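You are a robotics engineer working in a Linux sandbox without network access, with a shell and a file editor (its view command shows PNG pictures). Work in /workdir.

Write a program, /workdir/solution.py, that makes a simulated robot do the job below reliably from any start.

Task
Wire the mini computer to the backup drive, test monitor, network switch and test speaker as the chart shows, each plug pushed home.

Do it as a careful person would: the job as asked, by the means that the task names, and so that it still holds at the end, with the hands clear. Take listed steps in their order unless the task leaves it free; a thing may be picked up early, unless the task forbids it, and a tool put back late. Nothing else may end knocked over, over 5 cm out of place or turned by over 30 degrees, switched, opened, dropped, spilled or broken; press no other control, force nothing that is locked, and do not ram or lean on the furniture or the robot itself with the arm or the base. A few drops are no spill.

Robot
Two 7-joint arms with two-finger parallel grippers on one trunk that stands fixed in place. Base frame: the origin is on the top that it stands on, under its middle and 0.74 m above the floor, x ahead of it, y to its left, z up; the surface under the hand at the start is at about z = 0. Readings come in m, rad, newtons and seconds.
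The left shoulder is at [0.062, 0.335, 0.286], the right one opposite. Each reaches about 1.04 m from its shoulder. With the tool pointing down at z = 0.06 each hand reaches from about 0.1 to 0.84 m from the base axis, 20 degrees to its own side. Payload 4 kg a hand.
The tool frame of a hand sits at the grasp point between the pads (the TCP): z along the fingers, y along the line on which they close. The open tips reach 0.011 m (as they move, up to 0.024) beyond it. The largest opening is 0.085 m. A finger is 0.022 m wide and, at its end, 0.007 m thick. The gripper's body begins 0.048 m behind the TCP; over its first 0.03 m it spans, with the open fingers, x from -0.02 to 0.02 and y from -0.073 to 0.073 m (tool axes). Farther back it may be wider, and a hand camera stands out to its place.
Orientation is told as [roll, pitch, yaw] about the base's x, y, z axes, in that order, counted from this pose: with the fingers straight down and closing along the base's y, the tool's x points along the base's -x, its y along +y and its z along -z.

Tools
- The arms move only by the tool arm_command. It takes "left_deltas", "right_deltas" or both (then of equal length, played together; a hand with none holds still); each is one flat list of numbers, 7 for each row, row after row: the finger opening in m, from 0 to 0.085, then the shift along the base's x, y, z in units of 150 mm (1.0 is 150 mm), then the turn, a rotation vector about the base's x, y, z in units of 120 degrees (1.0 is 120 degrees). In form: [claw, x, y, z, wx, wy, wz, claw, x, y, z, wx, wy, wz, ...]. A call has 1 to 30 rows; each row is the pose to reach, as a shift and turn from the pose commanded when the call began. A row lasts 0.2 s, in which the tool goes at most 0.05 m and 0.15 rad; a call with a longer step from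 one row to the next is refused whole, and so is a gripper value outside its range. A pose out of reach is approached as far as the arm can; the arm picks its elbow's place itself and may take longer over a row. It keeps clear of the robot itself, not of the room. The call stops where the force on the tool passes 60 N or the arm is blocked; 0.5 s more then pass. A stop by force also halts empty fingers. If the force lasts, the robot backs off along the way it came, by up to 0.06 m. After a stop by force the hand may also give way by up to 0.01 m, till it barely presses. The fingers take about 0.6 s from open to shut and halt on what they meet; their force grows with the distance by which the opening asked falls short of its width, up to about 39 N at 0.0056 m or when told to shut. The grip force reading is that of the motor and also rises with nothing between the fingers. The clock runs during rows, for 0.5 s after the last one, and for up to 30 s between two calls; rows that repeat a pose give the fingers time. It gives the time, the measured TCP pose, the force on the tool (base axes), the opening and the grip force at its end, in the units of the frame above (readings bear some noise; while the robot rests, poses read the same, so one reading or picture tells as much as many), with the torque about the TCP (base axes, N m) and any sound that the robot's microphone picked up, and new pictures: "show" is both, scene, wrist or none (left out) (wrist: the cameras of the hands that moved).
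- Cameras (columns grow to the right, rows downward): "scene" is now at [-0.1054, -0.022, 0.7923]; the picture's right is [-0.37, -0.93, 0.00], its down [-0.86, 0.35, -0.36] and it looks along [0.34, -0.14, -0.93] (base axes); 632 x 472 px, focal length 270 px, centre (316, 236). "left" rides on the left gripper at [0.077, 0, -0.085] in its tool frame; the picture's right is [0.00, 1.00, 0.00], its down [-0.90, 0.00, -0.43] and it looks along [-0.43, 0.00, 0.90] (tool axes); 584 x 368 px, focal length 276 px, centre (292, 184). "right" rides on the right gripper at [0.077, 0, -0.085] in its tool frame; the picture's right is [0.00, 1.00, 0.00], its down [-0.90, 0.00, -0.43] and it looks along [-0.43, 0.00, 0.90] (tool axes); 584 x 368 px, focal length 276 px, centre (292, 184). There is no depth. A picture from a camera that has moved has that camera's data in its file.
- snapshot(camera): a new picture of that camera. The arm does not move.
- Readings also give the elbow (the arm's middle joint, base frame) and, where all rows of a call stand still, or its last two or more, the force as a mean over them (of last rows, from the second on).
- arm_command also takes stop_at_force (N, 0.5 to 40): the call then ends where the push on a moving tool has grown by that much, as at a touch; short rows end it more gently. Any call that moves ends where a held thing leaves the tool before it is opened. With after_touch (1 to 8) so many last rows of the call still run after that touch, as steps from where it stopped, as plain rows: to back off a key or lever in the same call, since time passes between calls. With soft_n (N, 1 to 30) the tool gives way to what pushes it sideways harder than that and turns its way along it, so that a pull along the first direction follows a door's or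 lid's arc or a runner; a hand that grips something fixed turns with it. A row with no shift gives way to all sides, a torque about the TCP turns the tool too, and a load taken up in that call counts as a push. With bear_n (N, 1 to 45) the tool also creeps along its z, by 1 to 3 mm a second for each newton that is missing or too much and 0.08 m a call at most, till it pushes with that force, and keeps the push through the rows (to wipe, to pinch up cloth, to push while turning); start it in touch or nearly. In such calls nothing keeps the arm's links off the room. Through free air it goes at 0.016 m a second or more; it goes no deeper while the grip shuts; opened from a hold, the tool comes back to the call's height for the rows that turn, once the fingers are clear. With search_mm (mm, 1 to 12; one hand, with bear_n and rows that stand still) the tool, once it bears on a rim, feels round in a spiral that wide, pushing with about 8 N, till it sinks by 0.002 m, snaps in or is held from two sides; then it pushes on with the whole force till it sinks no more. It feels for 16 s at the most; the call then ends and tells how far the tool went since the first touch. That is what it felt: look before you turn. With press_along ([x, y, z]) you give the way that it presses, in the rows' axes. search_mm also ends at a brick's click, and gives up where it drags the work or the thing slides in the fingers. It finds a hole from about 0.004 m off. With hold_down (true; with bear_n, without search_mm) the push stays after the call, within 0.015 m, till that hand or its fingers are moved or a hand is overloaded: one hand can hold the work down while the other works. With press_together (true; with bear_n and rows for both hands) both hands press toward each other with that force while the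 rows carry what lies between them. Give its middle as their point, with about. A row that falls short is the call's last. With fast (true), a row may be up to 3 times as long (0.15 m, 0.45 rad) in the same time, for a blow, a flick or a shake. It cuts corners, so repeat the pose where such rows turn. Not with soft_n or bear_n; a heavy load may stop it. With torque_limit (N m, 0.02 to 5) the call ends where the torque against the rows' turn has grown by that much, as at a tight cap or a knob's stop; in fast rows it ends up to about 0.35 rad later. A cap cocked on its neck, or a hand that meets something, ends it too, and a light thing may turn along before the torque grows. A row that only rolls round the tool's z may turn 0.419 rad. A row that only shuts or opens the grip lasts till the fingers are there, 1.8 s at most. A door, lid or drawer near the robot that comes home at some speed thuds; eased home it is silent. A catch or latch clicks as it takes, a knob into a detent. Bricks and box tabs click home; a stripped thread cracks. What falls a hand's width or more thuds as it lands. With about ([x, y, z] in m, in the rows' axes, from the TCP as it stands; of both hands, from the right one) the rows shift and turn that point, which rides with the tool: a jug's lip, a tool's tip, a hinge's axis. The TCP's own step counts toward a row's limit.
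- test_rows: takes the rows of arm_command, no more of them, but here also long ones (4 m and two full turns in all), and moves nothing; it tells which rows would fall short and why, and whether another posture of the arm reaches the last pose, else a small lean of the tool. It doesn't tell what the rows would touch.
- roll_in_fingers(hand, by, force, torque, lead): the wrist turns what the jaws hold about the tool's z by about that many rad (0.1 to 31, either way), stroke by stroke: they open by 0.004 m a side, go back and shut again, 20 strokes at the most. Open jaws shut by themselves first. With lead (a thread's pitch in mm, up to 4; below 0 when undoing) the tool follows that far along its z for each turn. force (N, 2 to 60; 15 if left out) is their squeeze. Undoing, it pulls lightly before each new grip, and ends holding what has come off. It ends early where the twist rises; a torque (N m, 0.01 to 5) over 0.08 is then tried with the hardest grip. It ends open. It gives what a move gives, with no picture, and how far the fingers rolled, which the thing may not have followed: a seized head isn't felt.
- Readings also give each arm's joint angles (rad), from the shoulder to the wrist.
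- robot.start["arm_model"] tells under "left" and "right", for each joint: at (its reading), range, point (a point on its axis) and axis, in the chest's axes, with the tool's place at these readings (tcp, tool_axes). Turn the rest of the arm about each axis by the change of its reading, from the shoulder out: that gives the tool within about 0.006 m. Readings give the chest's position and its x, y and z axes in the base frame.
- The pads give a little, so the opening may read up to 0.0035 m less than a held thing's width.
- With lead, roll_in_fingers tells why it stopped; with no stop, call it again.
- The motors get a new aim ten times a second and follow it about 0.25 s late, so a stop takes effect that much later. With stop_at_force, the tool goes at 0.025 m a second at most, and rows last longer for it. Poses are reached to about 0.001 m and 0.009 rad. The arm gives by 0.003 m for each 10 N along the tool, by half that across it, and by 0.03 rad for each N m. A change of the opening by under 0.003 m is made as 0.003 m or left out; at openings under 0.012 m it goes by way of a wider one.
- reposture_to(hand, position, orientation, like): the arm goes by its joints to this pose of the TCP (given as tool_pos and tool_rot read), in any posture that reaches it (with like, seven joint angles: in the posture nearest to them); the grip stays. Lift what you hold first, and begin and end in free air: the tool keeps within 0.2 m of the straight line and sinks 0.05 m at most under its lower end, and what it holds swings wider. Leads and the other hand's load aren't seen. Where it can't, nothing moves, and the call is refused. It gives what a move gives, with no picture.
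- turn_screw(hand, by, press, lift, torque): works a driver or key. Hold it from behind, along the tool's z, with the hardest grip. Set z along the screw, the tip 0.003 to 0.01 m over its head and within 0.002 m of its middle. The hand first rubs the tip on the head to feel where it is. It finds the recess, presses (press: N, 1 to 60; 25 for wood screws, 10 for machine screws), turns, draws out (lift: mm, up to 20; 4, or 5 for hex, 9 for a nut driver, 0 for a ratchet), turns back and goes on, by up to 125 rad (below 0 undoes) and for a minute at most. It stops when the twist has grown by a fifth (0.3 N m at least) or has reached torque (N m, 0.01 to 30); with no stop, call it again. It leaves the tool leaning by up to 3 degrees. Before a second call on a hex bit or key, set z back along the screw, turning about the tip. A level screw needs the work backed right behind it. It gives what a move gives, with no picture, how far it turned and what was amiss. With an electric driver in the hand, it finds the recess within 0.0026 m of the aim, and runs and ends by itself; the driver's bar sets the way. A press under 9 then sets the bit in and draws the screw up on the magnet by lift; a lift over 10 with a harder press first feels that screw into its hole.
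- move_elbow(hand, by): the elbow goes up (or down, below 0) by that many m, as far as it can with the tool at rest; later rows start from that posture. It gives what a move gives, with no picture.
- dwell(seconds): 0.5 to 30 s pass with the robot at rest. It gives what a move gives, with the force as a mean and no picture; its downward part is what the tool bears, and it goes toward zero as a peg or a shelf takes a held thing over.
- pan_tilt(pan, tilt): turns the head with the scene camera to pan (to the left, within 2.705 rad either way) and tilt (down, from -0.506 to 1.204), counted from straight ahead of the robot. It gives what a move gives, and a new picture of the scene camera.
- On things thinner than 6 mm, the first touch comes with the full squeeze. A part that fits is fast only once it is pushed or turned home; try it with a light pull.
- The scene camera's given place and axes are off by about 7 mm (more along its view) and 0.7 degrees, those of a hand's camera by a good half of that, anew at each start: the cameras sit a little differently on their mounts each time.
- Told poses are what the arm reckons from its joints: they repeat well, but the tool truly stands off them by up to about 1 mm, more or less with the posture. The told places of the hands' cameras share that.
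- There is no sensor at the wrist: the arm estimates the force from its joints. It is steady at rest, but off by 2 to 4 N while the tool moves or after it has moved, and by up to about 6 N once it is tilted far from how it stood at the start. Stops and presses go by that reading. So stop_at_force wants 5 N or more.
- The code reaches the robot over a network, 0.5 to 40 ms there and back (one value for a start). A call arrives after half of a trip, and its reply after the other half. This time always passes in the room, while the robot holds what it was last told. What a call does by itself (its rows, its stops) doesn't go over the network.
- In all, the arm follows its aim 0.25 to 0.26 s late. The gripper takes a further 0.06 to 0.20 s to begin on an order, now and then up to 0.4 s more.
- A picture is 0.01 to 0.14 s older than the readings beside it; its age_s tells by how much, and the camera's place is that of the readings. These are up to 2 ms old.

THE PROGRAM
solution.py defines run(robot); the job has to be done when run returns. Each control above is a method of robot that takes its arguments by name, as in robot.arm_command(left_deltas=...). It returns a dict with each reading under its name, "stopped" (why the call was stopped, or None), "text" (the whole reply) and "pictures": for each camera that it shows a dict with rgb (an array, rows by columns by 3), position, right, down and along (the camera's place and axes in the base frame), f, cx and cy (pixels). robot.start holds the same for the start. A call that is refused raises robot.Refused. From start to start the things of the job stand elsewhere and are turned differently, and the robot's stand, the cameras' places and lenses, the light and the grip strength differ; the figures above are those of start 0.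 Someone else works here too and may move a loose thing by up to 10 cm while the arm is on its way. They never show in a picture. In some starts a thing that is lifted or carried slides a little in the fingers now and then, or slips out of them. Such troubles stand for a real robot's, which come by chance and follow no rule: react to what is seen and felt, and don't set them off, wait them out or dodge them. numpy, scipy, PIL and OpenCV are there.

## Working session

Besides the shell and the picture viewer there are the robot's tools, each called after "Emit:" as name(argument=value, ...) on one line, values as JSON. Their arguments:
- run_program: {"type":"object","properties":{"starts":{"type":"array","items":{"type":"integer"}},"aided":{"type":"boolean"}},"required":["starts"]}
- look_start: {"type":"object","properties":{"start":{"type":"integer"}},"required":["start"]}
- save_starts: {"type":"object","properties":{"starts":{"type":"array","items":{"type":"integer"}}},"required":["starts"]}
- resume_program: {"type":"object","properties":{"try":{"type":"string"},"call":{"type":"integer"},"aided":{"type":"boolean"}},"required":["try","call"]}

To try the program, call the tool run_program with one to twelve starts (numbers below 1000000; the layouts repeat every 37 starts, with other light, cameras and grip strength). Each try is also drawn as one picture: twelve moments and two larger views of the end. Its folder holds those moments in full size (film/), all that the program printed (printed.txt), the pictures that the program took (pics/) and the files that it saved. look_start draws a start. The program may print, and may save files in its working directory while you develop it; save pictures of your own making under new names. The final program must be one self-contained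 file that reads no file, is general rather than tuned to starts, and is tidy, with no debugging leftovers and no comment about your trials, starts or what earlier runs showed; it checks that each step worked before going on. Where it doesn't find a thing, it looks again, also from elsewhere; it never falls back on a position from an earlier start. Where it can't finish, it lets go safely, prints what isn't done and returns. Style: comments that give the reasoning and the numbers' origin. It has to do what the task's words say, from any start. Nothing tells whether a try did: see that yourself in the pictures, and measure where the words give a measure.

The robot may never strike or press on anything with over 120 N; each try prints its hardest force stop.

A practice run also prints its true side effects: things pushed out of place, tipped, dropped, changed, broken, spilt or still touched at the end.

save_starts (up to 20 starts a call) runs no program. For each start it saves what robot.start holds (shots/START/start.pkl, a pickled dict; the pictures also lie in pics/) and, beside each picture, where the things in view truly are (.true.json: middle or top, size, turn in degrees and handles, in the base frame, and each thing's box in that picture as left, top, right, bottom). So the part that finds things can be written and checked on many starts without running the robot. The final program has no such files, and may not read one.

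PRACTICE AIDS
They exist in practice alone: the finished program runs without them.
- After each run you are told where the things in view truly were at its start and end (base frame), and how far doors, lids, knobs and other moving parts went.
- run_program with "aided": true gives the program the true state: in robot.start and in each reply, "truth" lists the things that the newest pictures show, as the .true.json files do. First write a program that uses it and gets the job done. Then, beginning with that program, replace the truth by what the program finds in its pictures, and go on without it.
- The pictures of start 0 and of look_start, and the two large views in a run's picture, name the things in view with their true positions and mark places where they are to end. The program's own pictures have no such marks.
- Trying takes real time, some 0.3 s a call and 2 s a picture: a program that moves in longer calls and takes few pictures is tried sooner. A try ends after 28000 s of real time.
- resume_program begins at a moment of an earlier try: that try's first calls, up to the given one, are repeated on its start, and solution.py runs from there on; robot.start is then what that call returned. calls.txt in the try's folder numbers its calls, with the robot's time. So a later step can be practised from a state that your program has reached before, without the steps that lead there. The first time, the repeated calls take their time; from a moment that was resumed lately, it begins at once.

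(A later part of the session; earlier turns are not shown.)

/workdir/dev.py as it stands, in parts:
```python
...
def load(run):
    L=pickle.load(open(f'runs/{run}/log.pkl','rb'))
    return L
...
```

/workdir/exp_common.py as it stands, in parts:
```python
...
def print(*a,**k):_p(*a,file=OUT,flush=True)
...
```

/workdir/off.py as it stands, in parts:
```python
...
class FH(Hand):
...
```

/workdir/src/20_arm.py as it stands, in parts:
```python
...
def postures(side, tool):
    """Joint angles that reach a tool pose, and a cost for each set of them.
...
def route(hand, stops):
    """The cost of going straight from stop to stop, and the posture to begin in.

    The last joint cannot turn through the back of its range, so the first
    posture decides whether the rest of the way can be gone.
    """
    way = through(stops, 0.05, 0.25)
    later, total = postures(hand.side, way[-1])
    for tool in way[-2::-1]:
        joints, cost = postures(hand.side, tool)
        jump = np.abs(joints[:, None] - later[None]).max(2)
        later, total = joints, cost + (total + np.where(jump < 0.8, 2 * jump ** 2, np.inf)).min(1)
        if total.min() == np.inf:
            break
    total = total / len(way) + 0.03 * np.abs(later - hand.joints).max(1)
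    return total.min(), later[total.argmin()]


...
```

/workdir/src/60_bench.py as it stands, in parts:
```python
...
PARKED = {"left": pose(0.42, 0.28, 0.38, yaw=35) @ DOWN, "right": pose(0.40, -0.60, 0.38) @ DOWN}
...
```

```bash
cd /workdir; cat src/40_camera.py src/45_print.py src/50_plugs.py
```

```text
# ----------------------------------------------------------------- pictures
CAMERA_PLACE = np.array([0.077, 0.0, -0.085])   # in the tool frame
CAMERA_AXIS = np.array([-0.43, 0.0, 0.903])


def blur(image, sigma):
    return cv2.GaussianBlur(image, (0, 0), sigma)


def nudge(values):
    """The small motion given by three shifts and a rotation vector."""
    result = np.eye(4)
    result[:3, :3] = Rotation.from_rotvec(values[3:]).as_matrix()
    result[:3, 3] = values[:3]
    return result


class View:
    """The picture that a hand has just taken, and where its camera was."""

    def __init__(self, hand):
        picture = hand.reply["pictures"][hand.side]
        self.tool = hand.at
        if hand.mount is None:
            self.camera = np.eye(4)
            self.camera[:3] = np.c_[picture["right"], picture["down"], picture["along"], picture["position"]]
        else:
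            self.camera = self.tool @ hand.mount
        # A pixel's middle lies half a pixel beyond its index.
        self.lens = np.array([[picture["f"], 0, picture["cx"] - 0.5],
                              [0, picture["f"], picture["cy"] - 0.5], [0, 0, 1]])
        self.rgb = np.asarray(picture["rgb"], np.float32)
        self.grey = self.rgb.mean(2)
        self.free = np.ones_like(self.grey)     # 0 where the hand hides the scene
        half = hand.opening / 2
        tip = FINGERTIP - 0.013 * (hand.opening / OPEN) ** 2.7    # the fingers shorten as they open
        pad = [(0.011, half, tip), (0.011, half + 0.008, tip), (0.011, half, tip - 0.04),
               (0.011, half + 0.013, tip - 0.02), (0.011, half + 0.013, tip - 0.04)]
        inner_link = [(0.0195, half + y, tip - 0.041) for y in (0.002, 0.013)] + [
            (0.0195, y, -0.078) for y in (0.006, 0.022)]
        outer_link = [(0.0135, half + 0.002, tip - 0.036), (0.007, half + 0.036, tip - 0.047),
                      (0.007, 0.067 + half / 6, -0.075), (0.007, 0.02, -0.078)]
        for part, side in itertools.product((pad, inner_link, outer_link), (1, -1)):
            self.hide(place(self.tool, np.r_[part, np.multiply(part, [-1, 1, 1])] * [1, side, 1]))

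    def hide(self, corners):
        """Marks what lies behind the convex solid with these corners, with a pixel to spare."""
        outline = cv2.convexHull(np.round(self.pixels(corners)).astype(np.int32))
        cv2.fillConvexPoly(self.free, outline, 0)
        cv2.polylines(self.free, [outline], True, 0, 2)

    def pixels(self, points):
        seen = place(inv(self.camera), points) @ self.lens.T
        return seen[..., :2] / np.maximum(seen[..., 2:], 0.005)

    def flatten(self, image, frame, corner, right, down, shape):
        """A plane seen square on: its first pixel and its pixel steps are given in a frame."""
        plane = (inv(self.camera) @ frame)[:3] @ np.c_[[*right, 0], [*down, 0], [*corner, 1]]
        return cv2.warpPerspective(image, self.lens @ plane, (shape[1], shape[0]),
                                   flags=cv2.INTER_LINEAR | cv2.WARP_INVERSE_MAP)


def sample(image, pixels):
    flat = pixels.astype(np.float32).reshape(-1, pixels.shape[-2], 2)
    return cv2.remap(image, flat, None, cv2.INTER_LINEAR).reshape(pixels.shape[:-1] + image.shape[2:])


def pad_edges():
    """Points on edges of the wide open pads, the edges' directions, and the way to the background."""
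    edges = [((-0.0104, 0.0426, -0.022), (-0.0104, 0.0426, 0.005), (-1, -1, 0), 16),
             ((-0.005, 0.0426, 0.011), (0.005, 0.0426, 0.011), (0, -1, 0), 12),
             ((0.0097, 0.0438, 0.0097), (0.0097, 0.049, 0.0097), (0, 0, 1), 6)]
    rows = [np.array([point, np.subtract(b, a), out]) * [1, side, 1]
            for side in (1, -1) for a, b, out, count in edges for point in np.linspace(a, b, count)]
    return np.transpose(rows, (1, 0, 2))


def fit_mount(views):
    """The camera's pose in the tool frame, from the black pads against the table, or None.

    The told place is off by up to 9 mm, more than a socket forgives. Fitted to the
    pads, the camera is right just where the plugs are held. In the mean of
    several views the pads stay sharp and what lies behind them fades.
    """
    points, along, out = pad_edges()
    told, lens = inv(views[0].tool) @ views[0].camera, views[0].lens
    shade = np.mean([view.grey for view in views], axis=0)

    def pixels(error, spots=points):
        seen = place(inv(told @ nudge(error)), spots) @ lens.T
        return seen[:, :2] / seen[:, 2:]

    error = np.zeros(6)
    normal = (pixels(error, points + 0.01 * along) - pixels(error))[:, ::-1] * [1, -1]
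    normal *= np.sign(((pixels(error, points + 0.001 * out) - pixels(error)) * normal).sum(1))[:, None]
    normal /= np.linalg.norm(normal, axis=1)[:, None]

    def rise(image, at, span):
        return sample(image, at + span * normal) - sample(image, at - span * normal)

    # First a search over the whole range of the mount, then a fit to the edges themselves.
    shifts = np.array(list(itertools.product(np.arange(-0.014, 0.0141, 0.001), repeat=3)))
    seen = (place(inv(told), points) - shifts[:, None]) @ lens.T
    error[:3] = shifts[rise(np.log(shade + 10), seen[..., :2] / seen[..., 2:], 2.0).sum(1).argmax()]
    for reach in (4, 3, 3):
        steps = np.arange(-reach, reach, 0.1)[:, None]
        slope = rise(shade, pixels(error) + steps[..., None] * normal, 0.7)
        weight = np.clip(slope - 0.6 * slope.max(0), 0, None) + 1e-9
        edge = pixels(error) + normal * ((weight * steps).sum(0) / weight.sum(0))[:, None]
        # Edges scatter by 0.2 pixel; the mount's turn is known to about 0.005 rad.
        fit = optimize.least_squares(
            lambda e: np.r_[((pixels(e) - edge) * normal).sum(1) / 0.2, e[3:] / 0.005],
            error, x_scale=0.001, loss="cauchy")
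        error = fit.x
    return told @ nudge(error) if np.mean(np.abs(fit.fun) < 2) > 0.85 else None


# ------------------------------------------------------------ reading print
# Widths of bold sans-serif letters, in type sizes; digits are 0.556 wide.
LETTER_WIDTHS = {letter: width for letters, width in [
    ("ABCDHKNRU", 0.722), ("EPSV", 0.667), ("FLT", 0.611), ("GO", 0.778), ("I ", 0.278),
    ("M", 0.833), ("W", 0.944), (":", 0.333)] for letter in letters}


@functools.lru_cache(None)
def letter_image(letter):
    """A letter drawn at a type size of 100 pixels: capitals are 69 high, with strokes of 14."""
    cell = np.zeros((100, round(100 * LETTER_WIDTHS.get(letter, 0.556))), np.uint8)
    if letter == ":":
        cell[34:48, 10:24] = cell[70:84, 10:24] = 1
    elif letter == "I":
        cell[15:84, 7:21] = 1
    elif letter == "1":
        cell[15:84, 24:38] = cell[73:84, 7:52] = 1
        cv2.line(cell, (29, 21), (10, 33), 1, 10)
    elif letter != " ":
        thin = cv2.putText(np.zeros((200, 200), np.uint8), letter, (20, 160), cv2.FONT_HERSHEY_SIMPLEX, 5, 255, 3)
        x, y, width, height = cv2.boundingRect(thin)
        gap = 7 if letter in "ATVW" else 11
        strokes = cv2.resize(thin[y:y + height, x:x + width], (cell.shape[1] - 2 * gap, 58),
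                             interpolation=cv2.INTER_AREA)
        cell[21:79, gap:-gap] = strokes > 60
        cell = cv2.dilate(cell, cv2.getStructuringElement(cv2.MORPH_ELLIPSE, (13, 11)))
    return cell.astype(np.float32)


def text_image(text):
    return np.hstack([letter_image(letter) for letter in text])


def stamp(canvas, image, column, row, scale):
    """Adds an image to the canvas, shrunk by scale and centred on a place between pixels."""
    middle = (np.array(image.shape[::-1]) - 1) / 2 + 100
    soft = blur(np.pad(image, 100), 0.45 / scale)
    canvas += cv2.warpAffine(soft, np.c_[np.eye(2) * scale, [column, row] - scale * middle], canvas.shape[::-1])


def detail(image, weight, sigma):
    """What stands out from its surroundings, going only by the weighted pixels."""
    return (image - blur(image * weight, sigma) / (blur(weight, sigma) + 1e-3)) * weight


# -------------------------------------------------------------- the devices
FRONT_TOP, FRONT_BOTTOM = 0.058, 0.004      # the strip of a front that bears print and sockets


@functools.lru_cache(None)
def front_image(name, grain):
    """The print and the sockets on a device's front, with pixels of that size."""
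    device = DEVICES[name]
    columns = int((device.boxes[0][2] - 0.004) / grain / 2) * 2 + 1
    canvas = np.zeros((round((FRONT_TOP - FRONT_BOTTOM) / grain) + 1, columns), np.float32)

    def draw(image, left, height, pixel):
        stamp(canvas, image, columns // 2 - left / grain, (FRONT_TOP - height) / grain, pixel / grain)

    draw(device.ink * text_image(device.name), 0, NAME_HEIGHT, device.type_size / 100)
    y, x = np.abs(np.mgrid[-100:101, -100:101]) * 0.0001
    for label, socket in device.sockets.items():
        draw(device.ink * text_image(label), socket.left, LABEL_HEIGHT, socket.type_size / 100)
        # The hole is 0.3 mm wider all round than its plug, in a grey rim of 1.1 mm.
        lead = LEADS[socket.lead]
        outside = (np.hypot(x, y) - lead.tip_width / 2 if socket.lead == "green"
                   else np.maximum(x - lead.tip_width / 2, y - lead.tip_height / 2))
        hole, rim = (-1.0, -0.1) if device.ink < 0 else (-0.2, 0.4)
        draw(np.select([outside < 0.0003, outside < 0.0014], [hole, rim]).astype(np.float32),
             socket.left, SOCKET_HEIGHT, 0.0001)
    return blur(canvas, 0.0005 / grain)


def front_match(view, name, frame):
    """How like the device's front the picture is if it stands there (1 at best), and the share in sight."""
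    grain = 0.0005
    model = front_image(name, grain)
    plane = frame, (0, grain * (model.shape[1] // 2), FRONT_TOP), (0, -grain, 0), (0, 0, -grain), model.shape
    free = view.flatten(view.free, *plane)
    seen = view.flatten(view.grey, *plane)
    seen, expected = detail(seen, free, 5), detail(model, free, 5)
    # Levelling the contrast keeps a cable or a glint from outweighing the print.
    seen /= np.sqrt(blur(seen ** 2, 8) + 0.5 * (seen ** 2).sum() / (free.sum() + 1) + 1)
    expected /= np.sqrt(blur(expected ** 2, 8) + 0.01)
    match = (seen * expected).sum() / np.sqrt((seen ** 2).sum() * (expected ** 2).sum() + 1)
    return match, (free * np.abs(model)).sum() / np.abs(model).sum()


def fit_front(view, name, frame, left=0.0, trust=0.0):
    """Refines a device's pose on the table; gives the pose, the match and the share in sight.

    It is turned about a point left of its middle; trust is what a degree of turn costs.
    """
    def moved(values):
        return frame @ pose(values[0] / 1000, left + values[1] / 1000, yaw=values[2]) @ pose(y=-left)

    values, _ = minimize(lambda v: trust * v[2] ** 2 - front_match(view, name, moved(v))[0], [1, 0.7, 1], 0.03)
    return moved(values), *front_match(view, name, moved(values))


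def search_front(view, name, around, depth, width, turn, **prior):
    """Looks for a device within +- depth, width and turn of a pose; gives what fit_front gives."""
    grain = 0.001
    model = front_image(name, grain)
    model = model - blur(model, 2.5)
    model /= np.sqrt(blur(model ** 2, 4) + 0.01)
    seen = detail(view.grey, view.free, 2.5)
    seen /= np.sqrt(blur(seen ** 2, 4) + 30)
    slide = int(width / grain)
    shape = model.shape[0], model.shape[1] + 2 * slide
    found = []
    for yaw, ahead in itertools.product(np.linspace(-turn, turn, int(turn / 1.5) + 1),
                                        np.arange(-depth, depth + 1e-6, 0.002)):
        frame = around @ pose(ahead, yaw=yaw)
        strip = view.flatten(seen, frame, (0, grain * (shape[1] // 2), FRONT_TOP), (0, -grain, 0),
                             (0, 0, -grain), shape)
        scores = cv2.matchTemplate(strip, model, cv2.TM_CCORR)[0]
        found.append((scores.max(), frame @ pose(y=grain * (slide - scores.argmax()))))
    found.sort(key=lambda item: -item[0])
    distinct = []
    for _, frame in found:
        if len(distinct) < 3 and all(distance(frame, other) > 0.006 for other in distinct):
            distinct.append(frame)
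    return max((fit_front(view, name, frame, **prior) for frame in distinct), key=lambda fit: fit[1] * fit[2] ** 0.5)


# ---------------------------------------------------------------- the plugs
def body_corners(colour):
    lead = LEADS[colour]
    return box((-BODY, 0), (-lead.width / 2, lead.width / 2), (-lead.height / 2, lead.height / 2))


def colour_maps(view):
    """For each lead, how much each pixel has its colour, from 0 to 1."""
    soft = blur(view.rgb, 0.6)
    # Nearly all that is in sight is grey, which tells the camera's colour cast.
    cast = np.median((soft / (soft.mean(2, keepdims=True) + 1))[view.grey > np.median(view.grey)], axis=0)
    red, green, blue = np.moveaxis(soft / cast, 2, 0)
    brightest = np.maximum.reduce([red, green, blue]) + 8
    # White shows only against the table next to it, which lies in the same shadow.
    table = cv2.medianBlur(np.where(view.free > 0, view.grey, np.median(view.grey)).astype(np.uint8), 91)
    strengths = {"red": ((red - green - np.abs(green - blue)) / brightest, 0.4),
                 "yellow": ((np.minimum(red, green) - blue) / brightest, 0.35),
                 "green": ((green - np.maximum(red, blue)) / brightest, 0.3),
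                 "white": (np.minimum.reduce([red, green, blue]) / (table + 5.0) - 1, 0.25)}
    # Scaled to the strongest pixel near by, but to no less than a weak plug, an edge lies at 0.5.
    return {colour: (view.free * np.clip(strength / np.maximum(
        0.9 * cv2.dilate(strength, np.ones((9, 9))), weak), 0, 1)).astype(np.float32)
        for colour, (strength, weak) in strengths.items()}


def root_corners():
    """The cone, 8 mm thick at the body and 5 mm at its end, in which the cable leaves a plug."""
    turns = np.linspace(0, 2 * np.pi, 8, endpoint=False)
    return np.array([(x, radius * np.cos(turn), radius * np.sin(turn))
                     for x, radius in ((-BODY, 0.004), (-BODY - 0.012, 0.0025)) for turn in turns])


def beyond_outline(corners, pixels):
    """How far pixels lie outside the convex outline round these corners; below 0 inside it."""
    outline = cv2.convexHull(corners.astype(np.float32))[:, 0]
    sides = np.roll(outline, -1, axis=0) - outline
    normals = sides[:, ::-1] * [1, -1] / np.linalg.norm(sides, axis=1)[:, None]
    return (pixels @ normals.T - (outline * normals).sum(1)).max(-1)


def plug_match(view, share, colour, frame):
    """How well a patch of colour fills a plug's outline there and stops at it: 1 at best."""
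    corners = body_corners(colour)
    if colour == "white":      # only its top is lighter than the table
        corners = corners[corners[:, 2] > 0]
    body, root = view.pixels(place(frame, corners)), view.pixels(place(frame, root_corners()))
    low, high = np.r_[body, root].min(0).astype(int) - 6, np.r_[body, root].max(0).astype(int) + 7
    grid = np.dstack(np.meshgrid(np.arange(low[0], high[0]), np.arange(low[1], high[1])))
    outside = np.minimum(beyond_outline(body, grid), beyond_outline(root, grid))
    inner = np.clip(0.5 - outside / 1.5, 0, 1)
    around = np.clip(5 - outside, 0, 1) - inner
    # Where the rim is out of sight, the patch may well go on.
    seen = sample(share, grid)
    spilt = seen + 1 - sample(view.free, grid)
    return (seen * inner).sum() / inner.sum() - (spilt * around).sum() / around.sum()


def fit_lying(view, share, colour, frame):
    """Refines the pose of a plug that lies on the table; gives the pose and the match."""
    def moved(values):
        return frame @ pose(values[0] / 1000 - BODY / 2, values[1] / 1000, yaw=values[2]) @ pose(BODY / 2)

    values, cost = minimize(lambda v: -plug_match(view, share, colour, moved(v)), [1.5, 1.5, 5], 0.1)
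    return moved(values), -cost


@functools.lru_cache(None)
def body_from_above(colour, yaw):
    """Weights on a 1 mm grid: for a plug's body, against what is round it."""
    rows, columns = np.mgrid[-24:25, -24:25] * 0.001
    along, across, _ = np.moveaxis(place(pose(yaw=-yaw), np.dstack([columns, rows, 0 * rows])), 2, 0)
    outside = np.maximum(np.abs(along) - BODY / 2, np.abs(across) - LEADS[colour].width / 2)
    body, around = outside < 0, (outside > 0.001) & (outside < 0.006)
    return (body / body.sum() - around / around.sum()).astype(np.float32)


def table_map(view, image, middle, z, reach):
    """A square of the level plane at height z on a 1 mm grid; columns go along x, rows along y."""
    return view.flatten(image, middle, (-reach / 1000, -reach / 1000, z - middle[2, 3]),
                        (0.001, 0, 0), (0, 0.001, 0), (2 * reach + 1, 2 * reach + 1))


def find_plugs(view, share, colour, around, reach):
    """The plugs of a colour that lie within reach (mm) of a place, as (pose, match), best first."""
    z = LEADS[colour].height / 2
    middle = pose(*around[:2, 3], z)
    flat = table_map(view, share, middle, 2 * z if colour == "white" else z, reach + 36)
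    thick = blur(flat, 4)[36:-36, 36:-36]      # bodies stay strong in it, cables fade
    found = []
    while thick.max() > 0.55 and len(found) < 12:
        row, column = np.unravel_index(thick.argmax(), thick.shape)
        cv2.circle(thick, (int(column), int(row)), 16, 0, -1)
        patch = flat[row:row + 73, column:column + 73]
        yaws = range(-90, 90, 10)
        scores = np.array([cv2.matchTemplate(patch, body_from_above(colour, yaw), cv2.TM_CCORR) for yaw in yaws])
        turn, dy, dx = np.unravel_index(scores.argmax(), scores.shape)
        guess = middle @ pose((column + dx - 12 - reach) / 1000, (row + dy - 12 - reach) / 1000,
                              yaw=yaws[turn]) @ pose(BODY / 2)
        found += [fit_lying(view, share, colour, end) for end in (guess, guess @ pose(-BODY, yaw=180))]
    plugs = []
    for frame, match in sorted(found, key=lambda item: -item[1]):
        centre = frame @ pose(-BODY / 2)
        if all(distance(centre, other @ pose(-BODY / 2)) > 0.012 for other, _ in plugs):
            plugs.append((frame, match))
    return plugs
```

```bash
cd /workdir; cat src/60_bench.py src/70_grip.py src/80_job.py
```

```text
# ----------------------------------------------------- moving about the bench
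SAFE_HEIGHT = 0.27   # the monitor is 0.2 high, and a change of posture may sink by 0.05
PARKED = {"left": pose(0.42, 0.28, 0.38, yaw=35) @ DOWN, "right": pose(0.40, -0.60, 0.38) @ DOWN}


def way_down(hand, tool):
    """From safe height, nearer to the arm's own side where it reaches well, down to a pose."""
    top = at_height(tool, max(SAFE_HEIGHT, tool[2, 3]))
    top[:2, 3] += 0.3 * ([0.32, 0.15 * MIRROR[hand.side]] - top[:2, 3])
    return [top, at_height(tool, max(0.16, tool[2, 3])), tool]


def cheapest(options, cost):
    """The (cost, option) with the least sum of its own penalty and cost(option); infinite if none will do."""
    best = np.inf, None
    for penalty, option in sorted(options, key=lambda item: item[0]):
        if penalty >= best[0]:
            break
        total = penalty + cost(option)
        if total < best[0]:
            best = total, option
    return best


class Bench:
    """The two hands, of which one works while the other stands aside, and the devices found."""

    def __init__(self, robot):
        self.robot = robot
        self.hands = [Hand(robot, side) for side in MIRROR]
        self.devices = {}
        self.parked = set()

    def in_device(self, points, margin):
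        for name, frame in self.devices.items():
            x, y, z = place(inv(frame), points).T
            for front, back, width, top in DEVICES[name].boxes:
                if np.any((x > front - margin) & (x < back) & (np.abs(y) < width / 2 + margin) & (z < top + margin)):
                    return True
        return False

    def collides(self, hand, stops, opening):
        outside = hull(opening)
        points = np.concatenate([place(tool, outside) for tool in through(stops, 0.03, 0.2)])
        # The arms' bases and the head's post are upright columns of about 0.05 m radius.
        columns = [(0.06, 0.33), (0.06, -0.33), (-0.02, 0.0)]
        other = PARKED["right" if hand.side == "left" else "left"]
        return (self.in_device(points, 0.001)
                or any(np.hypot(*(points[:, :2] - column).T).min() < 0.075 for column in columns)
                or np.hypot(*(points[points[:, 2] > 0.3, :2] - other[:2, 3]).T).min(initial=1) < 0.11)

    def cost(self, hand, stops, opening):
        """How awkward it is to come down to the first stop and go on through the others."""
        stops = way_down(hand, stops[0]) + stops[1:]
        cost = route(hand, stops)[0]
        if cost == np.inf or self.collides(hand, stops, opening):
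            return np.inf
        return cost + 0.2 * (hand in self.parked)

    def rise(self, hand):
        if hand.told[2, 3] < SAFE_HEIGHT - 0.02:
            hand.move(*way_down(hand, hand.told)[1::-1])

    def park(self, hand):
        if hand not in self.parked:
            self.rise(hand)
            hand.reposture(PARKED[hand.side], route(hand, [PARKED[hand.side]])[1])
            self.parked.add(hand)

    def bring(self, hand, stops, opening):
        """Brings an empty hand to the first stop, in a posture that suits the others too, and looks."""
        for other in self.hands:
            if other is not hand:
                self.park(other)
        self.parked.discard(hand)
        self.rise(hand)
        down = way_down(hand, stops[0])
        hand.reposture(down[0], route(hand, down + stops[1:])[1])
        hand.go(*down[1:], opening=opening, rest=2, look=True)
        return View(hand)

    def look_at(self, target, lean, depth):
        """A view with the target in its middle, that far from an open hand's camera."""
        middle = pose(*CAMERA_PLACE + depth * CAMERA_AXIS)
        options = [((less / 12) ** 2 + (roll / 20) ** 2,
                    (hand, [target @ pose(lean=lean - less, roll=roll) @ DOWN @ inv(middle)], OPEN))
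                   for hand in self.hands for less in (0, 10, 20, 30) for roll in (0, -15, 15, -30, 30)]
        _, best = cheapest(options, lambda option: self.cost(*option))
        if best is None:
            raise Setback("no hand can look there")
        return self.bring(*best)

    def calibrate(self, hand):
        """Measures the camera's mount, with the hand leant back so that only the table is behind its pads."""
        views = []
        for x, y in itertools.product((0.24, 0.21, 0.27), (0.06, 0.10, 0.14)):
            tool = pose(x, y * MIRROR[hand.side], 0.09, lean=-25) @ DOWN
            if views:
                hand.go(tool, rest=2, look=True)
            views.append(View(hand) if views else self.bring(hand, [tool], OPEN))
            hand.mount = fit_mount(views) if len(views) > 1 else None
            if hand.mount is not None:
                return
        raise Setback(f"the {hand.side} camera does not show the pads clearly")


# ----------------------------------------------------------- ways to hold a plug
CARRY_HEIGHT = 0.075    # of a carried plug: the fingertips pass over plugs that are in their sockets
HOVER = 0.06            # from this far above its grip a hand sees a plug clear of its fingers
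APPROACH = 0.015        # from this far before the socket, it shows between the fingers


class Grip(collections.namedtuple("Grip", "hand colour lean back clearance gap turned")):
    """The pads' middle is back from the body's front; the fingertips keep a clearance to the table
    and come down a gap away from the body. A turned grip has the camera on the tip's side."""

    @property
    def tool(self):
        """The tool's pose in the plug's frame."""
        lean = np.radians(self.lean)
        # The fingertips are 22 mm wide, with corners rounded by 4 mm.
        below_axis = LEADS[self.colour].height / 2 - self.clearance - 0.007 * abs(np.sin(lean))
        return (pose(-self.back, yaw=180 * self.turned, lean=self.lean) @ DOWN
                @ pose(z=below_axis / np.cos(lean) - FINGERTIP))

    @property
    def opening(self):
        return LEADS[self.colour].width + 2 * self.gap

    def way(self, start, end, detour):
        """The tool's stops from above a plug to its new place; the detour keeps off the devices."""
        if end[2, 3] > 0.02:
            last = [end @ pose(-LEADS[self.colour].tip - APPROACH), end]
        else:
            last = [end]
        high = [at_height(start, CARRY_HEIGHT), at_height(last[0], CARRY_HEIGHT)]
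        if detour:
            high[1:1] = [pose(-detour) @ frame for frame in high]
        return [frame @ self.tool for frame in [pose(z=HOVER) @ start, start, *high, *last]]

    def crowding(self, plug, covered):
        """How many cables' worth of the covered table points (1 mm apart) lie in the fingers' way."""
        x, y, _ = place(inv(plug), covered).T
        aside = np.abs(y) - LEADS[self.colour].width / 2
        swept = (np.abs(x + self.back) < 0.013) & (aside > 0.002) & (aside < self.gap + 0.009)
        # High fingertips pass over cables that lie on the table, but not over hanging ones.
        return swept.sum() / 50 * (0.3 if self.clearance > 0.004 else 1)


def grips(hands, colour, to_socket):
    """The grips worth trying, each with a penalty for how far it is from the best one."""
    leans = range(-10, 31, 5) if to_socket else range(-40, 31, 10)
    # To go home the pads must stay behind the body's front; elsewhere they may take it anywhere.
    backs = (0.020, 0.025, 0.015) if to_socket else (0.015, 0.024, 0.006)
    for hand, lean, back, clearance, gap, turned in itertools.product(
            hands, leans, backs, (0.001, 0.0052), (0.007, 0.0035), (False,) if to_socket else (False, True)):
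        penalty = (((lean - 7) / 22) ** 2 + 0.3 * (back != backs[0]) + 0.8 * (clearance > 0.001)
                   + 0.3 * (gap < 0.007) + 0.5 * turned)
        yield penalty, Grip(hand, colour, lean, back, clearance, gap, turned)


# ------------------------------------------------------------------ the job
FOUND_FRONT = 0.45      # a front matches by 0.6 or more, other print by 0.3 at most
FOUND_PLUG = 0.55       # a plug in full sight matches by 0.65 or more, a bend of cable by 0.4
TABLE, TABLE_REACH = pose(0.25, -0.08), 600     # the square (mm) of table that is mapped

End = collections.namedtuple("End", "device label")


def colour_of(end):
    return DEVICES[end.device].sockets[end.label].lead


class Wiring(Bench):
    def __init__(self, robot):
        super().__init__(robot)
        self.loose = {colour: [] for colour in LEADS}
        self.cover = np.zeros((2 * TABLE_REACH + 1,) * 2, np.float32)   # where leads lie
        self.seated = []
        self.ends = []

    def socket(self, end):
        return self.devices[end.device] @ pose(0, DEVICES[end.device].sockets[end.label].left, SOCKET_HEIGHT)

    # ---- finding things

    def find_devices(self):
        """Looks along the row until all fronts are found; later rounds look from elsewhere."""
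        rounds = [(0.37, 20, 0.26, (0.22, 0.0, -0.2, -0.42)), (0.33, 10, 0.3, (-0.5, -0.3, -0.1, 0.1, 0.3)),
                  (0.42, 25, 0.3, (0.35, 0.15, -0.05, -0.25, -0.45))]
        for x, lean, depth, ys in rounds:
            matches = dict.fromkeys(self.devices, np.inf)
            for y in ys:
                if len(self.devices) == len(DEVICES) and min(matches.values()) > 0.6:
                    return
                view = self.look_at(pose(x, y, 0.03), lean, depth)
                for name in DEVICES:
                    if matches.get(name, 0) < 0.6:
                        frame, match, share = search_front(view, name, pose(x, y), 0.08, 0.2, 18)
                        if match > FOUND_FRONT and share > 0.5 and match * share > matches.get(name, 0):
                            self.devices[name], matches[name] = frame, match * share
        if len(self.devices) < len(DEVICES):
            raise Setback("not found: " + ", ".join(name for name in DEVICES if name not in self.devices))

    def hide_known(self, view):
        for name, frame in self.devices.items():
            for front, back, width, top in DEVICES[name].boxes:
                view.hide(place(frame, box((front - 0.002, back + 0.1), (-width / 2 - 0.004, width / 2 + 0.004),
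                                           (0, top + 0.003))))
        for end in self.seated:
            view.hide(place(self.socket(end), np.r_[body_corners(colour_of(end)), root_corners()]))

    def on_table(self, frame):
        """Whether a place lies before the row of devices, rather than on the next table."""
        ys = [device[1, 3] for device in self.devices.values()]
        return min(ys) - 0.18 < frame[1, 3] < max(ys) + 0.2

    def scan(self, target, lean=-15, least=FOUND_PLUG):
        """Looks down on a place and notes the loose plugs and the cables round it."""
        view = self.look_at(at_height(target, 0), lean, 0.27)
        self.hide_known(view)
        shares = colour_maps(view)
        sight = table_map(view, view.free, TABLE, 0.004, TABLE_REACH) > 0.9
        covered = table_map(view, np.max(list(shares.values()), axis=0), TABLE, 0.004, TABLE_REACH)
        self.cover[sight] = covered[sight]
        for colour, share in shares.items():
            found = [frame for frame, match in find_plugs(view, share, colour, target, 170)
                     if match > least and self.on_table(frame)]
            unseen = [frame for frame in self.loose[colour]
                      if all(distance(frame, new) > 0.025 for new in found) and distance(frame, target) > 0.1]
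            self.loose[colour] = (found + unseen)[:self.missing(colour)]

    def missing(self, colour):
        return 2 - sum(colour_of(end) == colour for end in self.seated)

    def sweep(self, colours):
        """Looks all over the table, from several sides, until the loose plugs of these colours are known."""
        ys = [device[1, 3] for device in self.devices.values()]
        rounds = [(0.29, -15, FOUND_PLUG), (0.33, 10, FOUND_PLUG), (0.18, -25, FOUND_PLUG), (0.28, -5, 0.42)]
        for number, (x, lean, least) in enumerate(rounds):
            for y in np.linspace(min(ys) + 0.03, max(ys) - 0.03, 4 + number % 2)[::1 if number % 2 == 0 else -1]:
                if all(len(self.loose[colour]) == self.missing(colour) for colour in colours):
                    return
                self.scan(pose(x, y), lean, least)
        if any(len(self.loose[colour]) < self.missing(colour) for colour in colours):
            raise Setback("a plug is nowhere to be seen")

    def plug_for(self, end):
        """Of a lead's loose plugs, the left one goes to the left socket."""
        colour = colour_of(end)
        ends = sorted((other for other in self.ends if colour_of(other) == colour and other not in self.seated),
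                      key=lambda other: self.socket(other)[1, 3])
        return sorted(self.loose[colour], key=lambda frame: frame[1, 3])[ends.index(end)]

    def locate(self, end):
        """The plug for an end, freshly seen from straight above."""
        colour = colour_of(end)
        for _ in range(3):
            self.sweep([colour])
            expected = self.plug_for(end)
            self.scan(pose(*(expected @ pose(-BODY / 2))[:2, 3]))
            self.sweep([colour])
            if distance(self.plug_for(end), expected) < 0.04:
                break
        return self.plug_for(end)

    # ---- planning

    def next_end(self, waiting):
        """The first end whose cable will not hang over a plug of another lead that is still loose."""
        def buries(end):
            inverse = inv(self.socket(end))
            spots = [place(inverse @ frame, [-BODY / 2, 0, 0]) for colour, frames in self.loose.items()
                     for frame in frames if colour != colour_of(end)]
            return sum(max(0.0, 1 + x / 0.14) for x, y, _ in spots if abs(y) < 0.028)

        return min(waiting, key=buries)

    def covered(self):
        rows, columns = np.nonzero(self.cover > 0.5)
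        return np.c_[columns - TABLE_REACH, rows - TABLE_REACH, 0 * rows] / 1000 + TABLE[:3, 3]

    def way_cost(self, grip, start, target, detour):
        way = grip.way(start, target, detour)
        noses = [tool @ inv(grip.tool) @ pose(LEADS[grip.colour].tip) for tool in through(way[2:-1], 0.01)]
        if self.in_device(np.array(noses)[:, :3, 3], 0.008):
            return np.inf
        return self.cost(grip.hand, way, grip.opening)

    def best_way(self, colour, plug, targets, covered):
        """The cost of the best way from a plug's place to a target, and (grip, plug, target, detour)."""
        covered = covered[np.hypot(*(covered[:, :2] - plug[:2, 3]).T) < 0.06]
        options = [(penalty + 4 * grip.crowding(plug, covered) + extra + 10 * detour, (grip, plug, target, detour))
                   for penalty, grip in grips(self.hands, colour, targets[0][1][2, 3] > 0.02)
                   for extra, target in targets for detour in (0, 0.04)]
        known = {}

        def cost(option):
            # Clearance and gap hardly change what the arm can reach.
            grip, _, target, detour = option
            key = grip._replace(clearance=0.001, gap=0.007), id(target), detour
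            if key not in known:
                known[key] = self.way_cost(key[0], plug, target, detour)
            return known[key]

        return cheapest(options, cost)

    def plan(self, end, plug):
        """Straight into the socket where an arm can do that; else first to a better place on the table."""
        colour, socket, covered = colour_of(end), self.socket(end), self.covered()
        # The audio plug is round, so the hand may lean sideways about it.
        rolls = (0, -15, 15) if colour == "green" else (0,)
        sockets = [((roll / 15) ** 2, socket @ pose(roll=roll)) for roll in rolls]
        least, best = self.best_way(colour, plug, sockets, covered)
        if least < 3:
            return best
        x, y, _ = place(inv(plug), covered).T
        covered = covered[(np.abs(x + 0.03) > 0.04) | (np.abs(y) > LEADS[colour].width / 2 + 0.004)]
        for spot in self.spots(end, plug, covered)[:60]:
            onward, _ = self.best_way(colour, spot, sockets, covered)
            if onward < min(least, 2.2):
                there, way = self.best_way(colour, plug, [(0, spot)], self.covered())
                if way is not None and there + onward < least + 2:
                    return way
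        if best is None:
            raise Setback("no arm can take the plug to its socket")
        return best

    def spots(self, end, plug, covered):
        """Free places to lay a plug down, nearest first, that do not stretch its lead."""
        colour, socket = colour_of(end), self.socket(end)
        other = next(other for other in self.ends if colour_of(other) == colour and other != end)
        length = max(distance(self.socket(other), plug), distance(self.socket(other), socket)) + 0.02
        spots = []
        for x, y, yaw in itertools.product(np.arange(0.20, 0.38, 0.025), np.arange(-0.2, 0.21, 0.03), (0, -35, 35)):
            spot = pose(x, socket[1, 3] + y, LEADS[colour].height / 2, yaw=yaw)
            along, aside, _ = place(inv(spot), covered).T
            crowded = np.sum((np.abs(along + 0.015) < 0.03) & (np.abs(aside) < 0.03))
            if (self.on_table(spot) and distance(spot, self.socket(other)) < length
                    and not self.in_device(place(spot, [[0.025, 0, 0]]), 0.015)):
                spots.append((distance(spot, plug) + distance(spot, socket) + abs(yaw) / 1000 + crowded / 2000, spot))
        return [spot for _, spot in sorted(spots, key=lambda item: item[0])]

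    # ---- handling

    def pick(self, grip, plug, target, detour):
        """Takes a plug from the table; gives its pose in the tool frame."""
        hand, colour = grip.hand, grip.colour
        view = self.bring(hand, grip.way(plug, target, detour), grip.opening)
        self.hide_known(view)
        found = find_plugs(view, colour_maps(view)[colour], colour, plug @ pose(-BODY / 2), 20)
        if not found or found[0][1] < 0.42 or np.linalg.norm(turn_between(plug, found[0][0])) > 0.3:
            raise Setback("the plug is no longer where it was")
        plug = found[0][0]
        hand.go(pose(z=0.02) @ plug @ grip.tool)
        hand.go(plug @ grip.tool, step=0.01, rest=1, stop_at_force=12)
        hand.move(opening=0, rest=4, look=True)
        if abs(hand.opening - LEADS[colour].width) > 0.0015:
            raise Setback("the fingers did not shut on the plug alone")
        held = inv(hand.at) @ plug
        return inv(grip.tool) @ pose(x=held[:3, 3] @ grip.tool[0, :3] + grip.tool[0, 3], z=plug[2, 3] + grip.tool[2, 3] - hand.at[2, 3])

    def release(self, hand, colour):
        hand.move(hand.at, opening=LEADS[colour].width + 0.008, rest=3)
        hand.move(pose(z=0.05) @ hand.told)

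    def connect(self, end):
        colour = colour_of(end)
        plug = self.locate(end)
        grip, plug, target, detour = self.plan(end, plug)
        hand = grip.hand
        try:
            held = self.pick(grip, plug, target, detour)
            way = grip.way(hand.at @ held, target, detour)
            hand.go(way[2], step=0.02, look=True)
            if target[2, 3] < 0.02:
                hand.go(*way[3:-1], pose(z=0.01) @ target @ inv(held), step=0.025)
                hand.move(pose(z=0.0005) @ target @ inv(held), stop_at_force=10)
                self.loose[colour] = [frame for frame in self.loose[colour] if frame is not plug] + [target]
            else:
                hand.go(*way[3:-1], step=0.025, rest=2, look=True)
                self.insert(hand, end, held @ inv(inv(self.socket(end)) @ target))
                self.seated.append(end)
                self.loose[colour] = [frame for frame in self.loose[colour] if frame is not plug]
        finally:
            self.release(hand, colour)
```

```bash
cd /workdir; cat exp_a.py harness.py dev.py off.py build.py
```

```text
def _insert(self,hand,end,held):
    colour=colour_of(end);tip=LEADS[colour].tip
    view=View(hand);lead=LEADS[colour]
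    view.hide(place(hand.at@held,box((-BODY-.06,tip),(-lead.width/2,lead.width/2),(-lead.height/2,lead.height/2))))
    old=self.socket(end)
    f,m,sh=search_front(view,end.device,self.devices[end.device],.006,.006,0,left=DEVICES[end.device].sockets[end.label].left,trust=.005)
    note('FRONT',end,_ps(inv(self.devices[end.device])@f),m,sh)
    if m<.4:raise Setback('front')
    self.devices[end.device]=f;so=self.socket(end)
    _LOG[-1][3].update(tag='approach',held=held,end=tuple(end),socket=so)
    hand.go(so@pose(-tip-.002,0,.0003)@inv(held),rest=2,look=True);_LOG[-1][3].update(tag='near',held=held,end=tuple(end),socket=so)
    F0=hand.force;prof=[]
    for d in np.arange(-tip,.022,.002):
        hand.move(so@pose(d,0,.0003)@inv(held))
        e=(inv(so)@hand.at@held)[:3,3]*1000;F=(hand.force-F0)@so[:3,:3]
        prof.append('%.1f:%.0f%s'%(e[0],-F[0],'S' if 'snap' in hand.reply['text'] else ''))
        if -F[0]>24 or e[0]>2:break
    note('PROF',end,' '.join(prof),e.round(1),F.round(0))
    hand.move(hand.at,rest=2,look=True);_LOG[-1][3].update(tag='home',held=held,end=tuple(end),socket=so)
    if e[0]<-tip/2:
        hand.move(so@pose(-tip-.015)@inv(held));hand.move(at_height(hand.told@held,.012)@pose(-.02)@inv(held),stop_at_force=10)
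        raise Setback('blocked')
Wiring.insert=_insert
def _tag(cls,name,fn):
    f=getattr(cls,name)
    def g(self,*a,**k):
        r=f(self,*a,**k);fn(self,r,*a,**k);return r
    setattr(cls,name,g)
def _cal(self,r,hand):
    for e in _LOG[-4:]:
        if e[3]['pictures'] and abs(e[3][hand.side+'_tool_pos'][2]-.09)<.003:e[3]['tag']='cal'
_tag(Bench,'calibrate',_cal)
_tag(Wiring,'scan',lambda s,r,*a,**k:(_LOG[-1][3].update(tag='scan'),note('SCAN',{c:[_ps(f)[:-14] for f in v] for c,v in s.loose.items()})))
_tag(Wiring,'plan',lambda s,r,end,plug:note('PLAN',end,r[0].hand.side,tuple(r[0])[1:],_ps(r[1]),'->',_ps(r[2]),r[3]))
_tag(Wiring,'pick',lambda s,r,grip,*a:(_LOG[-1][3].update(tag='grip',held=r,colour=grip.colour),note('HELD',_ps(grip.tool@r))))
def run(robot):
    w=Wiring(robot)
    for h in w.hands[::-1]:w.calibrate(h)
    w.find_devices();note('DEV',{n:_ps(f) for n,f in w.devices.items()})
    w.ends=[End(*e) for e in (('computer','USB 2'),('drive','USB'),('computer','VIDEO'),('monitor','VIDEO'),('computer','LAN'),('switch','3'),('computer','OUT'),('speaker','IN'))]
    w.sweep(LEADS);tries=collections.Counter()
    while True:
        waiting=[e for e in w.ends if e not in w.seated and tries[e]<3]
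        if not waiting:break
        e=w.next_end(waiting);tries[e]+=1
        try:w.connect(e)
        except Setback as s:note('SETBACK',e,s)
    for n in DEVICES:
        w.look_at(w.devices[n]@pose(-.01,0,.036),10,.2);_LOG[-1][3].update(tag='final',device=n)
    for h in w.hands:w.park(h)
    print('seated',len(w.seated))

# ======================================================= dev harness (not in the final program)
import pickle as _pickle, time as _time, traceback as _tb
_OUT=open('out.txt','w');_LOG=[]
np.set_printoptions(precision=4,suppress=True,linewidth=220)
def note(*a):print(*a,file=_OUT,flush=True)
def _ps(T):
    e=Rotation.from_matrix(T[:3,:3]).as_euler('ZXY',degrees=True)
    return '(%.1f %.1f %.1f | y%.1f l%.1f r%.1f)'%(*(T[:3,3]*1000),e[0],-e[2],e[1])
class _Rec:
    def __init__(s,robot):
        s._r=robot;s.start=robot.start;s.Refused=robot.Refused;s.n=0;s._keep('start',{},robot.start)
    def _keep(s,name,kw,rep):
        r={k:v for k,v in rep.items() if k!='pictures'}
        r['pictures']={c:dict(p,rgb=cv2.imencode('.png',np.ascontiguousarray(p['rgb']))[1]) for c,p in (rep.get('pictures') or {}).items()}
        _LOG.append((s.n,name,kw,r))
    def __getattr__(s,name):
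        f=getattr(s._r,name)
        def g(**kw):
            s.n+=1
            try:rep=f(**kw)
            except s.Refused as e:
                note('#%d'%s.n,name,'REFUSED',e);raise
            s._keep(name,kw,rep)
            side=kw.get('hand') or ('left' if 'left_deltas' in kw else 'right')
            known=('time_s','left_','right_','chest','head','truth','left joints','right joints')
            extra=[l[:260] for l in rep['text'].split('\n') if l and not l.startswith(known)]
            if side+'_tool_pos' in rep:
                T=np.eye(4);T[:3,:3]=Rotation.from_euler('xyz',rep[side+'_tool_rot']).as_matrix();T[:3,3]=rep[side+'_tool_pos']
                note('#%d'%s.n,name[:3],side[0],'t%.0f'%rep['time_s'],_ps(T),'F',np.round(rep[side+'_ft_force'],1),'o%.1f'%(rep[side+'_opening']*1000),'q',np.round(rep[side+'_joint angles'],1),'ey%.2f'%rep[side+'_elbow'][1],'PIC' if rep.get('pictures') else '',*extra)
            else:note('#%d'%s.n,name,*extra)
            return rep
        return g
_run=run
def run(robot):
    global REC
    REC=_Rec(robot);t=_time.process_time()
    try:_run(REC)
    except Exception:
        note(_tb.format_exc());print(_tb.format_exc()[-400:])
    finally:
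        note('cpu %.0f'%(_time.process_time()-t))
        _pickle.dump(_LOG,open('log.pkl','wb'))
import pickle,cv2,numpy as np,glob
def load(run):
    L=pickle.load(open(f'runs/{run}/log.pkl','rb'))
    return L
def rgb(p):return cv2.imdecode(p['rgb'],cv2.IMREAD_COLOR) if p['rgb'].ndim<3 else p['rgb']
def dec(r):
    r=dict(r);r['pictures']={c:dict(p,rgb=rgb(p)) for c,p in r['pictures'].items()};return r
def sheet(ims,n,fn='v/a.png',scale=1):
    h=max(i.shape[0] for i in ims);w=max(i.shape[1] for i in ims)
    ims=[i if i.ndim==3 else np.dstack([i]*3) for i in ims]
    ims=[np.pad(np.clip(i,0,255).astype(np.uint8),((0,h-i.shape[0]+2),(0,w-i.shape[1]+2),(0,0))) for i in ims]
    ims+=[ims[0]*0]*(-len(ims)%n)
    im=np.vstack([np.hstack(ims[i:i+n]) for i in range(0,len(ims),n)])
    if scale!=1:im=cv2.resize(im,None,fx=scale,fy=scale,interpolation=cv2.INTER_AREA if scale<1 else cv2.INTER_CUBIC)
    cv2.imwrite(fn,im[...,::-1])
import glob,os
for f in sorted(glob.glob('/workdir/src/[1-8]*.py')):exec(compile(open(f).read(),f,'exec'))
from dev import *
np.set_printoptions(precision=3,suppress=True,linewidth=200)
class FH(Hand):
    def __init__(s,rep,side=None,mount=None):
        rep=dec(rep);s.side=side or list(rep['pictures'])[0];s._read(rep);s.mount=mount
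def ps(T):
    e=Rotation.from_matrix(T[:3,:3]).as_euler('ZXY',degrees=True)
    return '(%.1f %.1f %.1f | y%.1f l%.1f r%.1f)'%(*(T[:3,3]*1000),e[0],-e[2],e[1])
def views(run):
    "list of (n,tag,View,reply) with calibrated mounts"
    L=[(n,r,FH(r)) for n,name,kw,r in load(run)[1:] if r['pictures']];M={}
    for side in('left','right'):
        V=[View(h) for n,r,h in L if h.side==side and (r.get('tag') in('cal','plugs','chart') if run<'008' else r.get('tag')=='cal')]
        M[side]=fit_mount(V) if V else None
        if V and M[side] is None:print('no mount',run,side)
    for n,r,h in L:h.mount=M[h.side]
    return [(n,r.get('tag'),View(h),r) for n,r,h in L]
def old(run):
    L=pickle.load(open(f'runs/{run}/log.pkl','rb'))
    M=pickle.load(open('m0.pkl','rb'))
    return [(i,t,View(FH(r,s,M[s])),r) for i,(s,t,r) in enumerate(L)]
def tdev(rep,name):
    for t in rep['truth']:
        if name in t['name'] and 'yaw' in t and 'plug' not in t['name']:return pose(*t['centre'][:2],yaw=t['yaw']+90)@pose(-.06)
def tplugs(rep,col):
    return [pose(*t['centre'][:2],t['centre'][2],yaw=t['yaw']+90)@pose(.015-LEADS[col].tip/2) for t in rep['truth'] if t['name']==col+' plug']
SURV=['007_start%d'%k for k in (1,4,9,11,14,15,17,19)]
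import sys,glob
parts=sys.argv[1:]
open('solution.py','w').write(''.join(open(p).read() for p in parts))
```

```bash
cd /workdir; cat runs/008_start0/out.txt | cut -c1-260 | head -12; python3 - <<'E'
from off import *
L=load('008_start0')
for n,name,kw,r in L:
    if name=='reposture_to':print(n,kw)
h=FH(L[-1][3],'right');h.told=h.at
print(h.joints, route(h,[PARKED['right']]))
j,c=postures('right',PARKED['right'])
for k in range(4):
    i=k*29+c[k*29:(k+1)*29].argmin();print(j[i],c[i])
E
grep -h rep runs/007_start1/out.txt | cut -c1-200 | head -30
```

```text
#1 rep l t2 (420.1 280.4 380.0 | y35.2 l-0.0 r0.0) F [-0.8 -0.6  0.6] o85.2 q [ 0.1  0.1 -0.   1.5  0.   1.5  2.4] ey0.33 
#2 rep r t17 (263.8 -87.0 270.2 | y0.1 l-25.0 r-0.2) F [-0.2  0.6 -0.8] o85.2 q [ 0.6  0.3 -0.1  1.7 -0.2  1.5  2.6] ey-0.26 
#3 arm r t19 (239.6 -60.3 90.1 | y0.1 l-25.0 r-0.2) F [-1.3  1.2 -0.2] o85.2 q [ 0.7  0.6 -0.1  2.  -0.3  0.9  2.6] ey-0.19 PIC
#4 arm r t20 (239.4 -99.6 90.0 | y0.1 l-25.0 r-0.2) F [-2.   2.4 -2.3] o85.2 q [ 0.6  0.6 -0.1  2.  -0.3  0.9  2.7] ey-0.21 PIC
#5 arm r t22 (263.9 -115.4 270.2 | y0.0 l-24.9 r-0.1) F [-1.4  1.7 -2.8] o85.2 q [ 0.5  0.3 -0.1  1.8 -0.2  1.5  2.6] ey-0.28 
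#6 reposture_to REFUSED it found no way there; nothing moved
Traceback (most recent call last):
  File "solution.py", line 215, in reposture
    self._read(self.robot.reposture_to(hand=self.side, position=tool[:3, 3].tolist(),
               ~~~~~~~~~~~~~~~~~~~~~~~^^^^^^^^^^^^^^^^^^^^^^^^^^^^^^^^^^^^^^^^^^^^^^^
1 {'hand': 'left', 'position': [0.42, 0.28, 0.38], 'orientation': [0.0, 0.0, 0.6108652381980153], 'like': [0.13800602365751952, 0.11783549551096854, 6.938893903907228e-17, 1.4993680213304432, -2.220446049250313e-16, 1.5243891367483815, 2.3927213917342582]}
2 {'hand': 'right', 'position': [0.264, -0.087, 0.27], 'orientation': [0.0, 0.43633231299858233, 0.0], 'like': [0.627836093998499, 0.31457219328464375, 5.551115123125783e-17, 1.7031491820577127, -0.2517600927185242, 1.4874299806599227, 2.5811665096290595]}
[ 0.525  0.279 -0.054  1.751 -0.218  1.484  2.621] (np.float64(0.09166930690322414), array([-0.671,  0.289, -0.   ,  1.282, -0.   , -1.571,  0.671]))
[-0.671  0.289 -0.     1.282 -0.     1.571 -2.47 ] 3.2622120589506215e-05
[-0.671  0.289 -0.     1.282 -0.    -1.571  0.671] 3.2622120589506215e-05
[ 2.053 -0.33   2.517  1.282  0.191  1.588 -2.648] 0.6382656960802755
[ 1.816 -0.431  2.071  1.282 -2.766 -1.637  0.323] 2.2429797232167727
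#1 rep l t2 (420.5 279.9 380.3 | y35.0 l-0.1 r0.0) F [ 1.9  0.3 -0.6] o85.3 q [ 0.1  0.1 -0.   1.5  0.   1.5  2.4] ey0.33 
#2 rep r t6 (271.0 -100.8 270.0 | y0.1 l-14.9 r-0.3) F [0.6 0.8 0.8] o85.3 q [ 0.6  0.2 -0.1  1.8 -0.2  1.4  2.5] ey-0.29 
#6 rep r t24 (296.5 -348.1 269.2 | y0.1 l20.1 r14.9) F [1.5 0.9 1.7] o85.3 q [-0.8 -0.3 -0.1  2.3 -0.5  1.1 -2.2] ey-0.24 
#10 rep r t41 (296.1 -161.7 269.5 | y0.0 l20.0 r-14.9) F [-0.5 -1.2  0.8] o85.3 q [ 0.8  0.  -0.3  2.1  0.5  1.2  1.9] ey-0.33 
#14 rep r t59 (285.8 -359.7 270.1 | y0.2 l-9.9 r15.2) F [-1.1  0.1 -0.2] o85.3 q [-0.2  0.   0.1  2.  -0.2  1.4 -2.7] ey-0.34 
#18 rep r t79 (286.0 -184.6 269.3 | y-0.0 l-10.2 r-0.1) F [ 0.5 -0.6 -0.1] o85.3 q [-0.2  0.1 -0.7  1.9 -0.   1.3  2.6] ey-0.35 
#22 rep r t97 (400.1 -600.2 379.8 | y-0.2 l0.1 r0.0) F [-0.3  0.3  0.6] o85.3 q [-0.6  0.3  0.1  1.3 -0.   1.6 -2.4] ey-0.40 
#23 rep l t100 (271.0 100.8 269.9 | y0.3 l-14.8 r0.1) F [ 3.2 -0.3  1. ] o85.3 q [ 0.6  0.2 -0.   1.8 -0.2  1.4  2.5] ey0.28 
#27 rep l t106 (296.1 44.8 270.5 | y-0.1 l19.9 r0.0) F [1.8 1.6 0.3] o85.3 q [ 1.   0.1 -0.1  2.   0.4  1.   1.8] ey0.30 
#31 rep l t111 (295.8 176.7 270.5 | y-0.2 l20.0 r15.0) F [1.5 2.2 0.6] o85.3 q [ 1.  -0.  -0.1  2.1  0.5  1.1  1.9] ey0.34 
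#35 rep l t118 (286.1 44.7 270.1 | y-0.2 l-9.8 r0.0) F [1.2 1.5 1.4] o85.3 q [ 0.7  0.3 -0.1  1.7 -0.1  1.3  2.4] ey0.26 
#39 rep l t125 (285.8 199.2 269.9 | y0.3 l-10.1 r-0.1) F [2.3 1.7 0.3] o85.3 q [-0.3  0.1 -0.8  1.9 -0.   1.3  2.6] ey0.35 
#43 rep l t133 (395.7 2.7 281.9 | y-0.1 l34.9 r0.2) F [-1.5  1.4  1.2] o85.3 q [ 1.1  0.2 -0.1  1.9  0.7  0.9  1.6] ey0.25 
#45 rep l t137 (419.4 279.8 379.7 | y34.9 l0.2 r-0.1) F [2.  1.1 0.8] o85.3 q [ 0.2  0.1  0.1  1.5 -0.   1.5  2.4] ey0.33 
```

```bash
cd /workdir; rm -f src/05_facts.py; python3 - <<'E'
import re
p='src/20_arm.py';s=open(p).read()
s=s.replace("""    total = total / len(way) + 0.03 * np.abs(later - hand.joints).max(1)
    return""","""    total = total / len(way) + 0.03 * np.abs(later - hand.joints).max(1)
    total[later[:, 5] < 0] = np.inf     # bending the wrist the other way would swing the hand too wide
    return""")
open(p,'w').write(s)
E
python3 build.py src/[1-8]*.py exp_a.py harness.py
```

```text
(no output)
```

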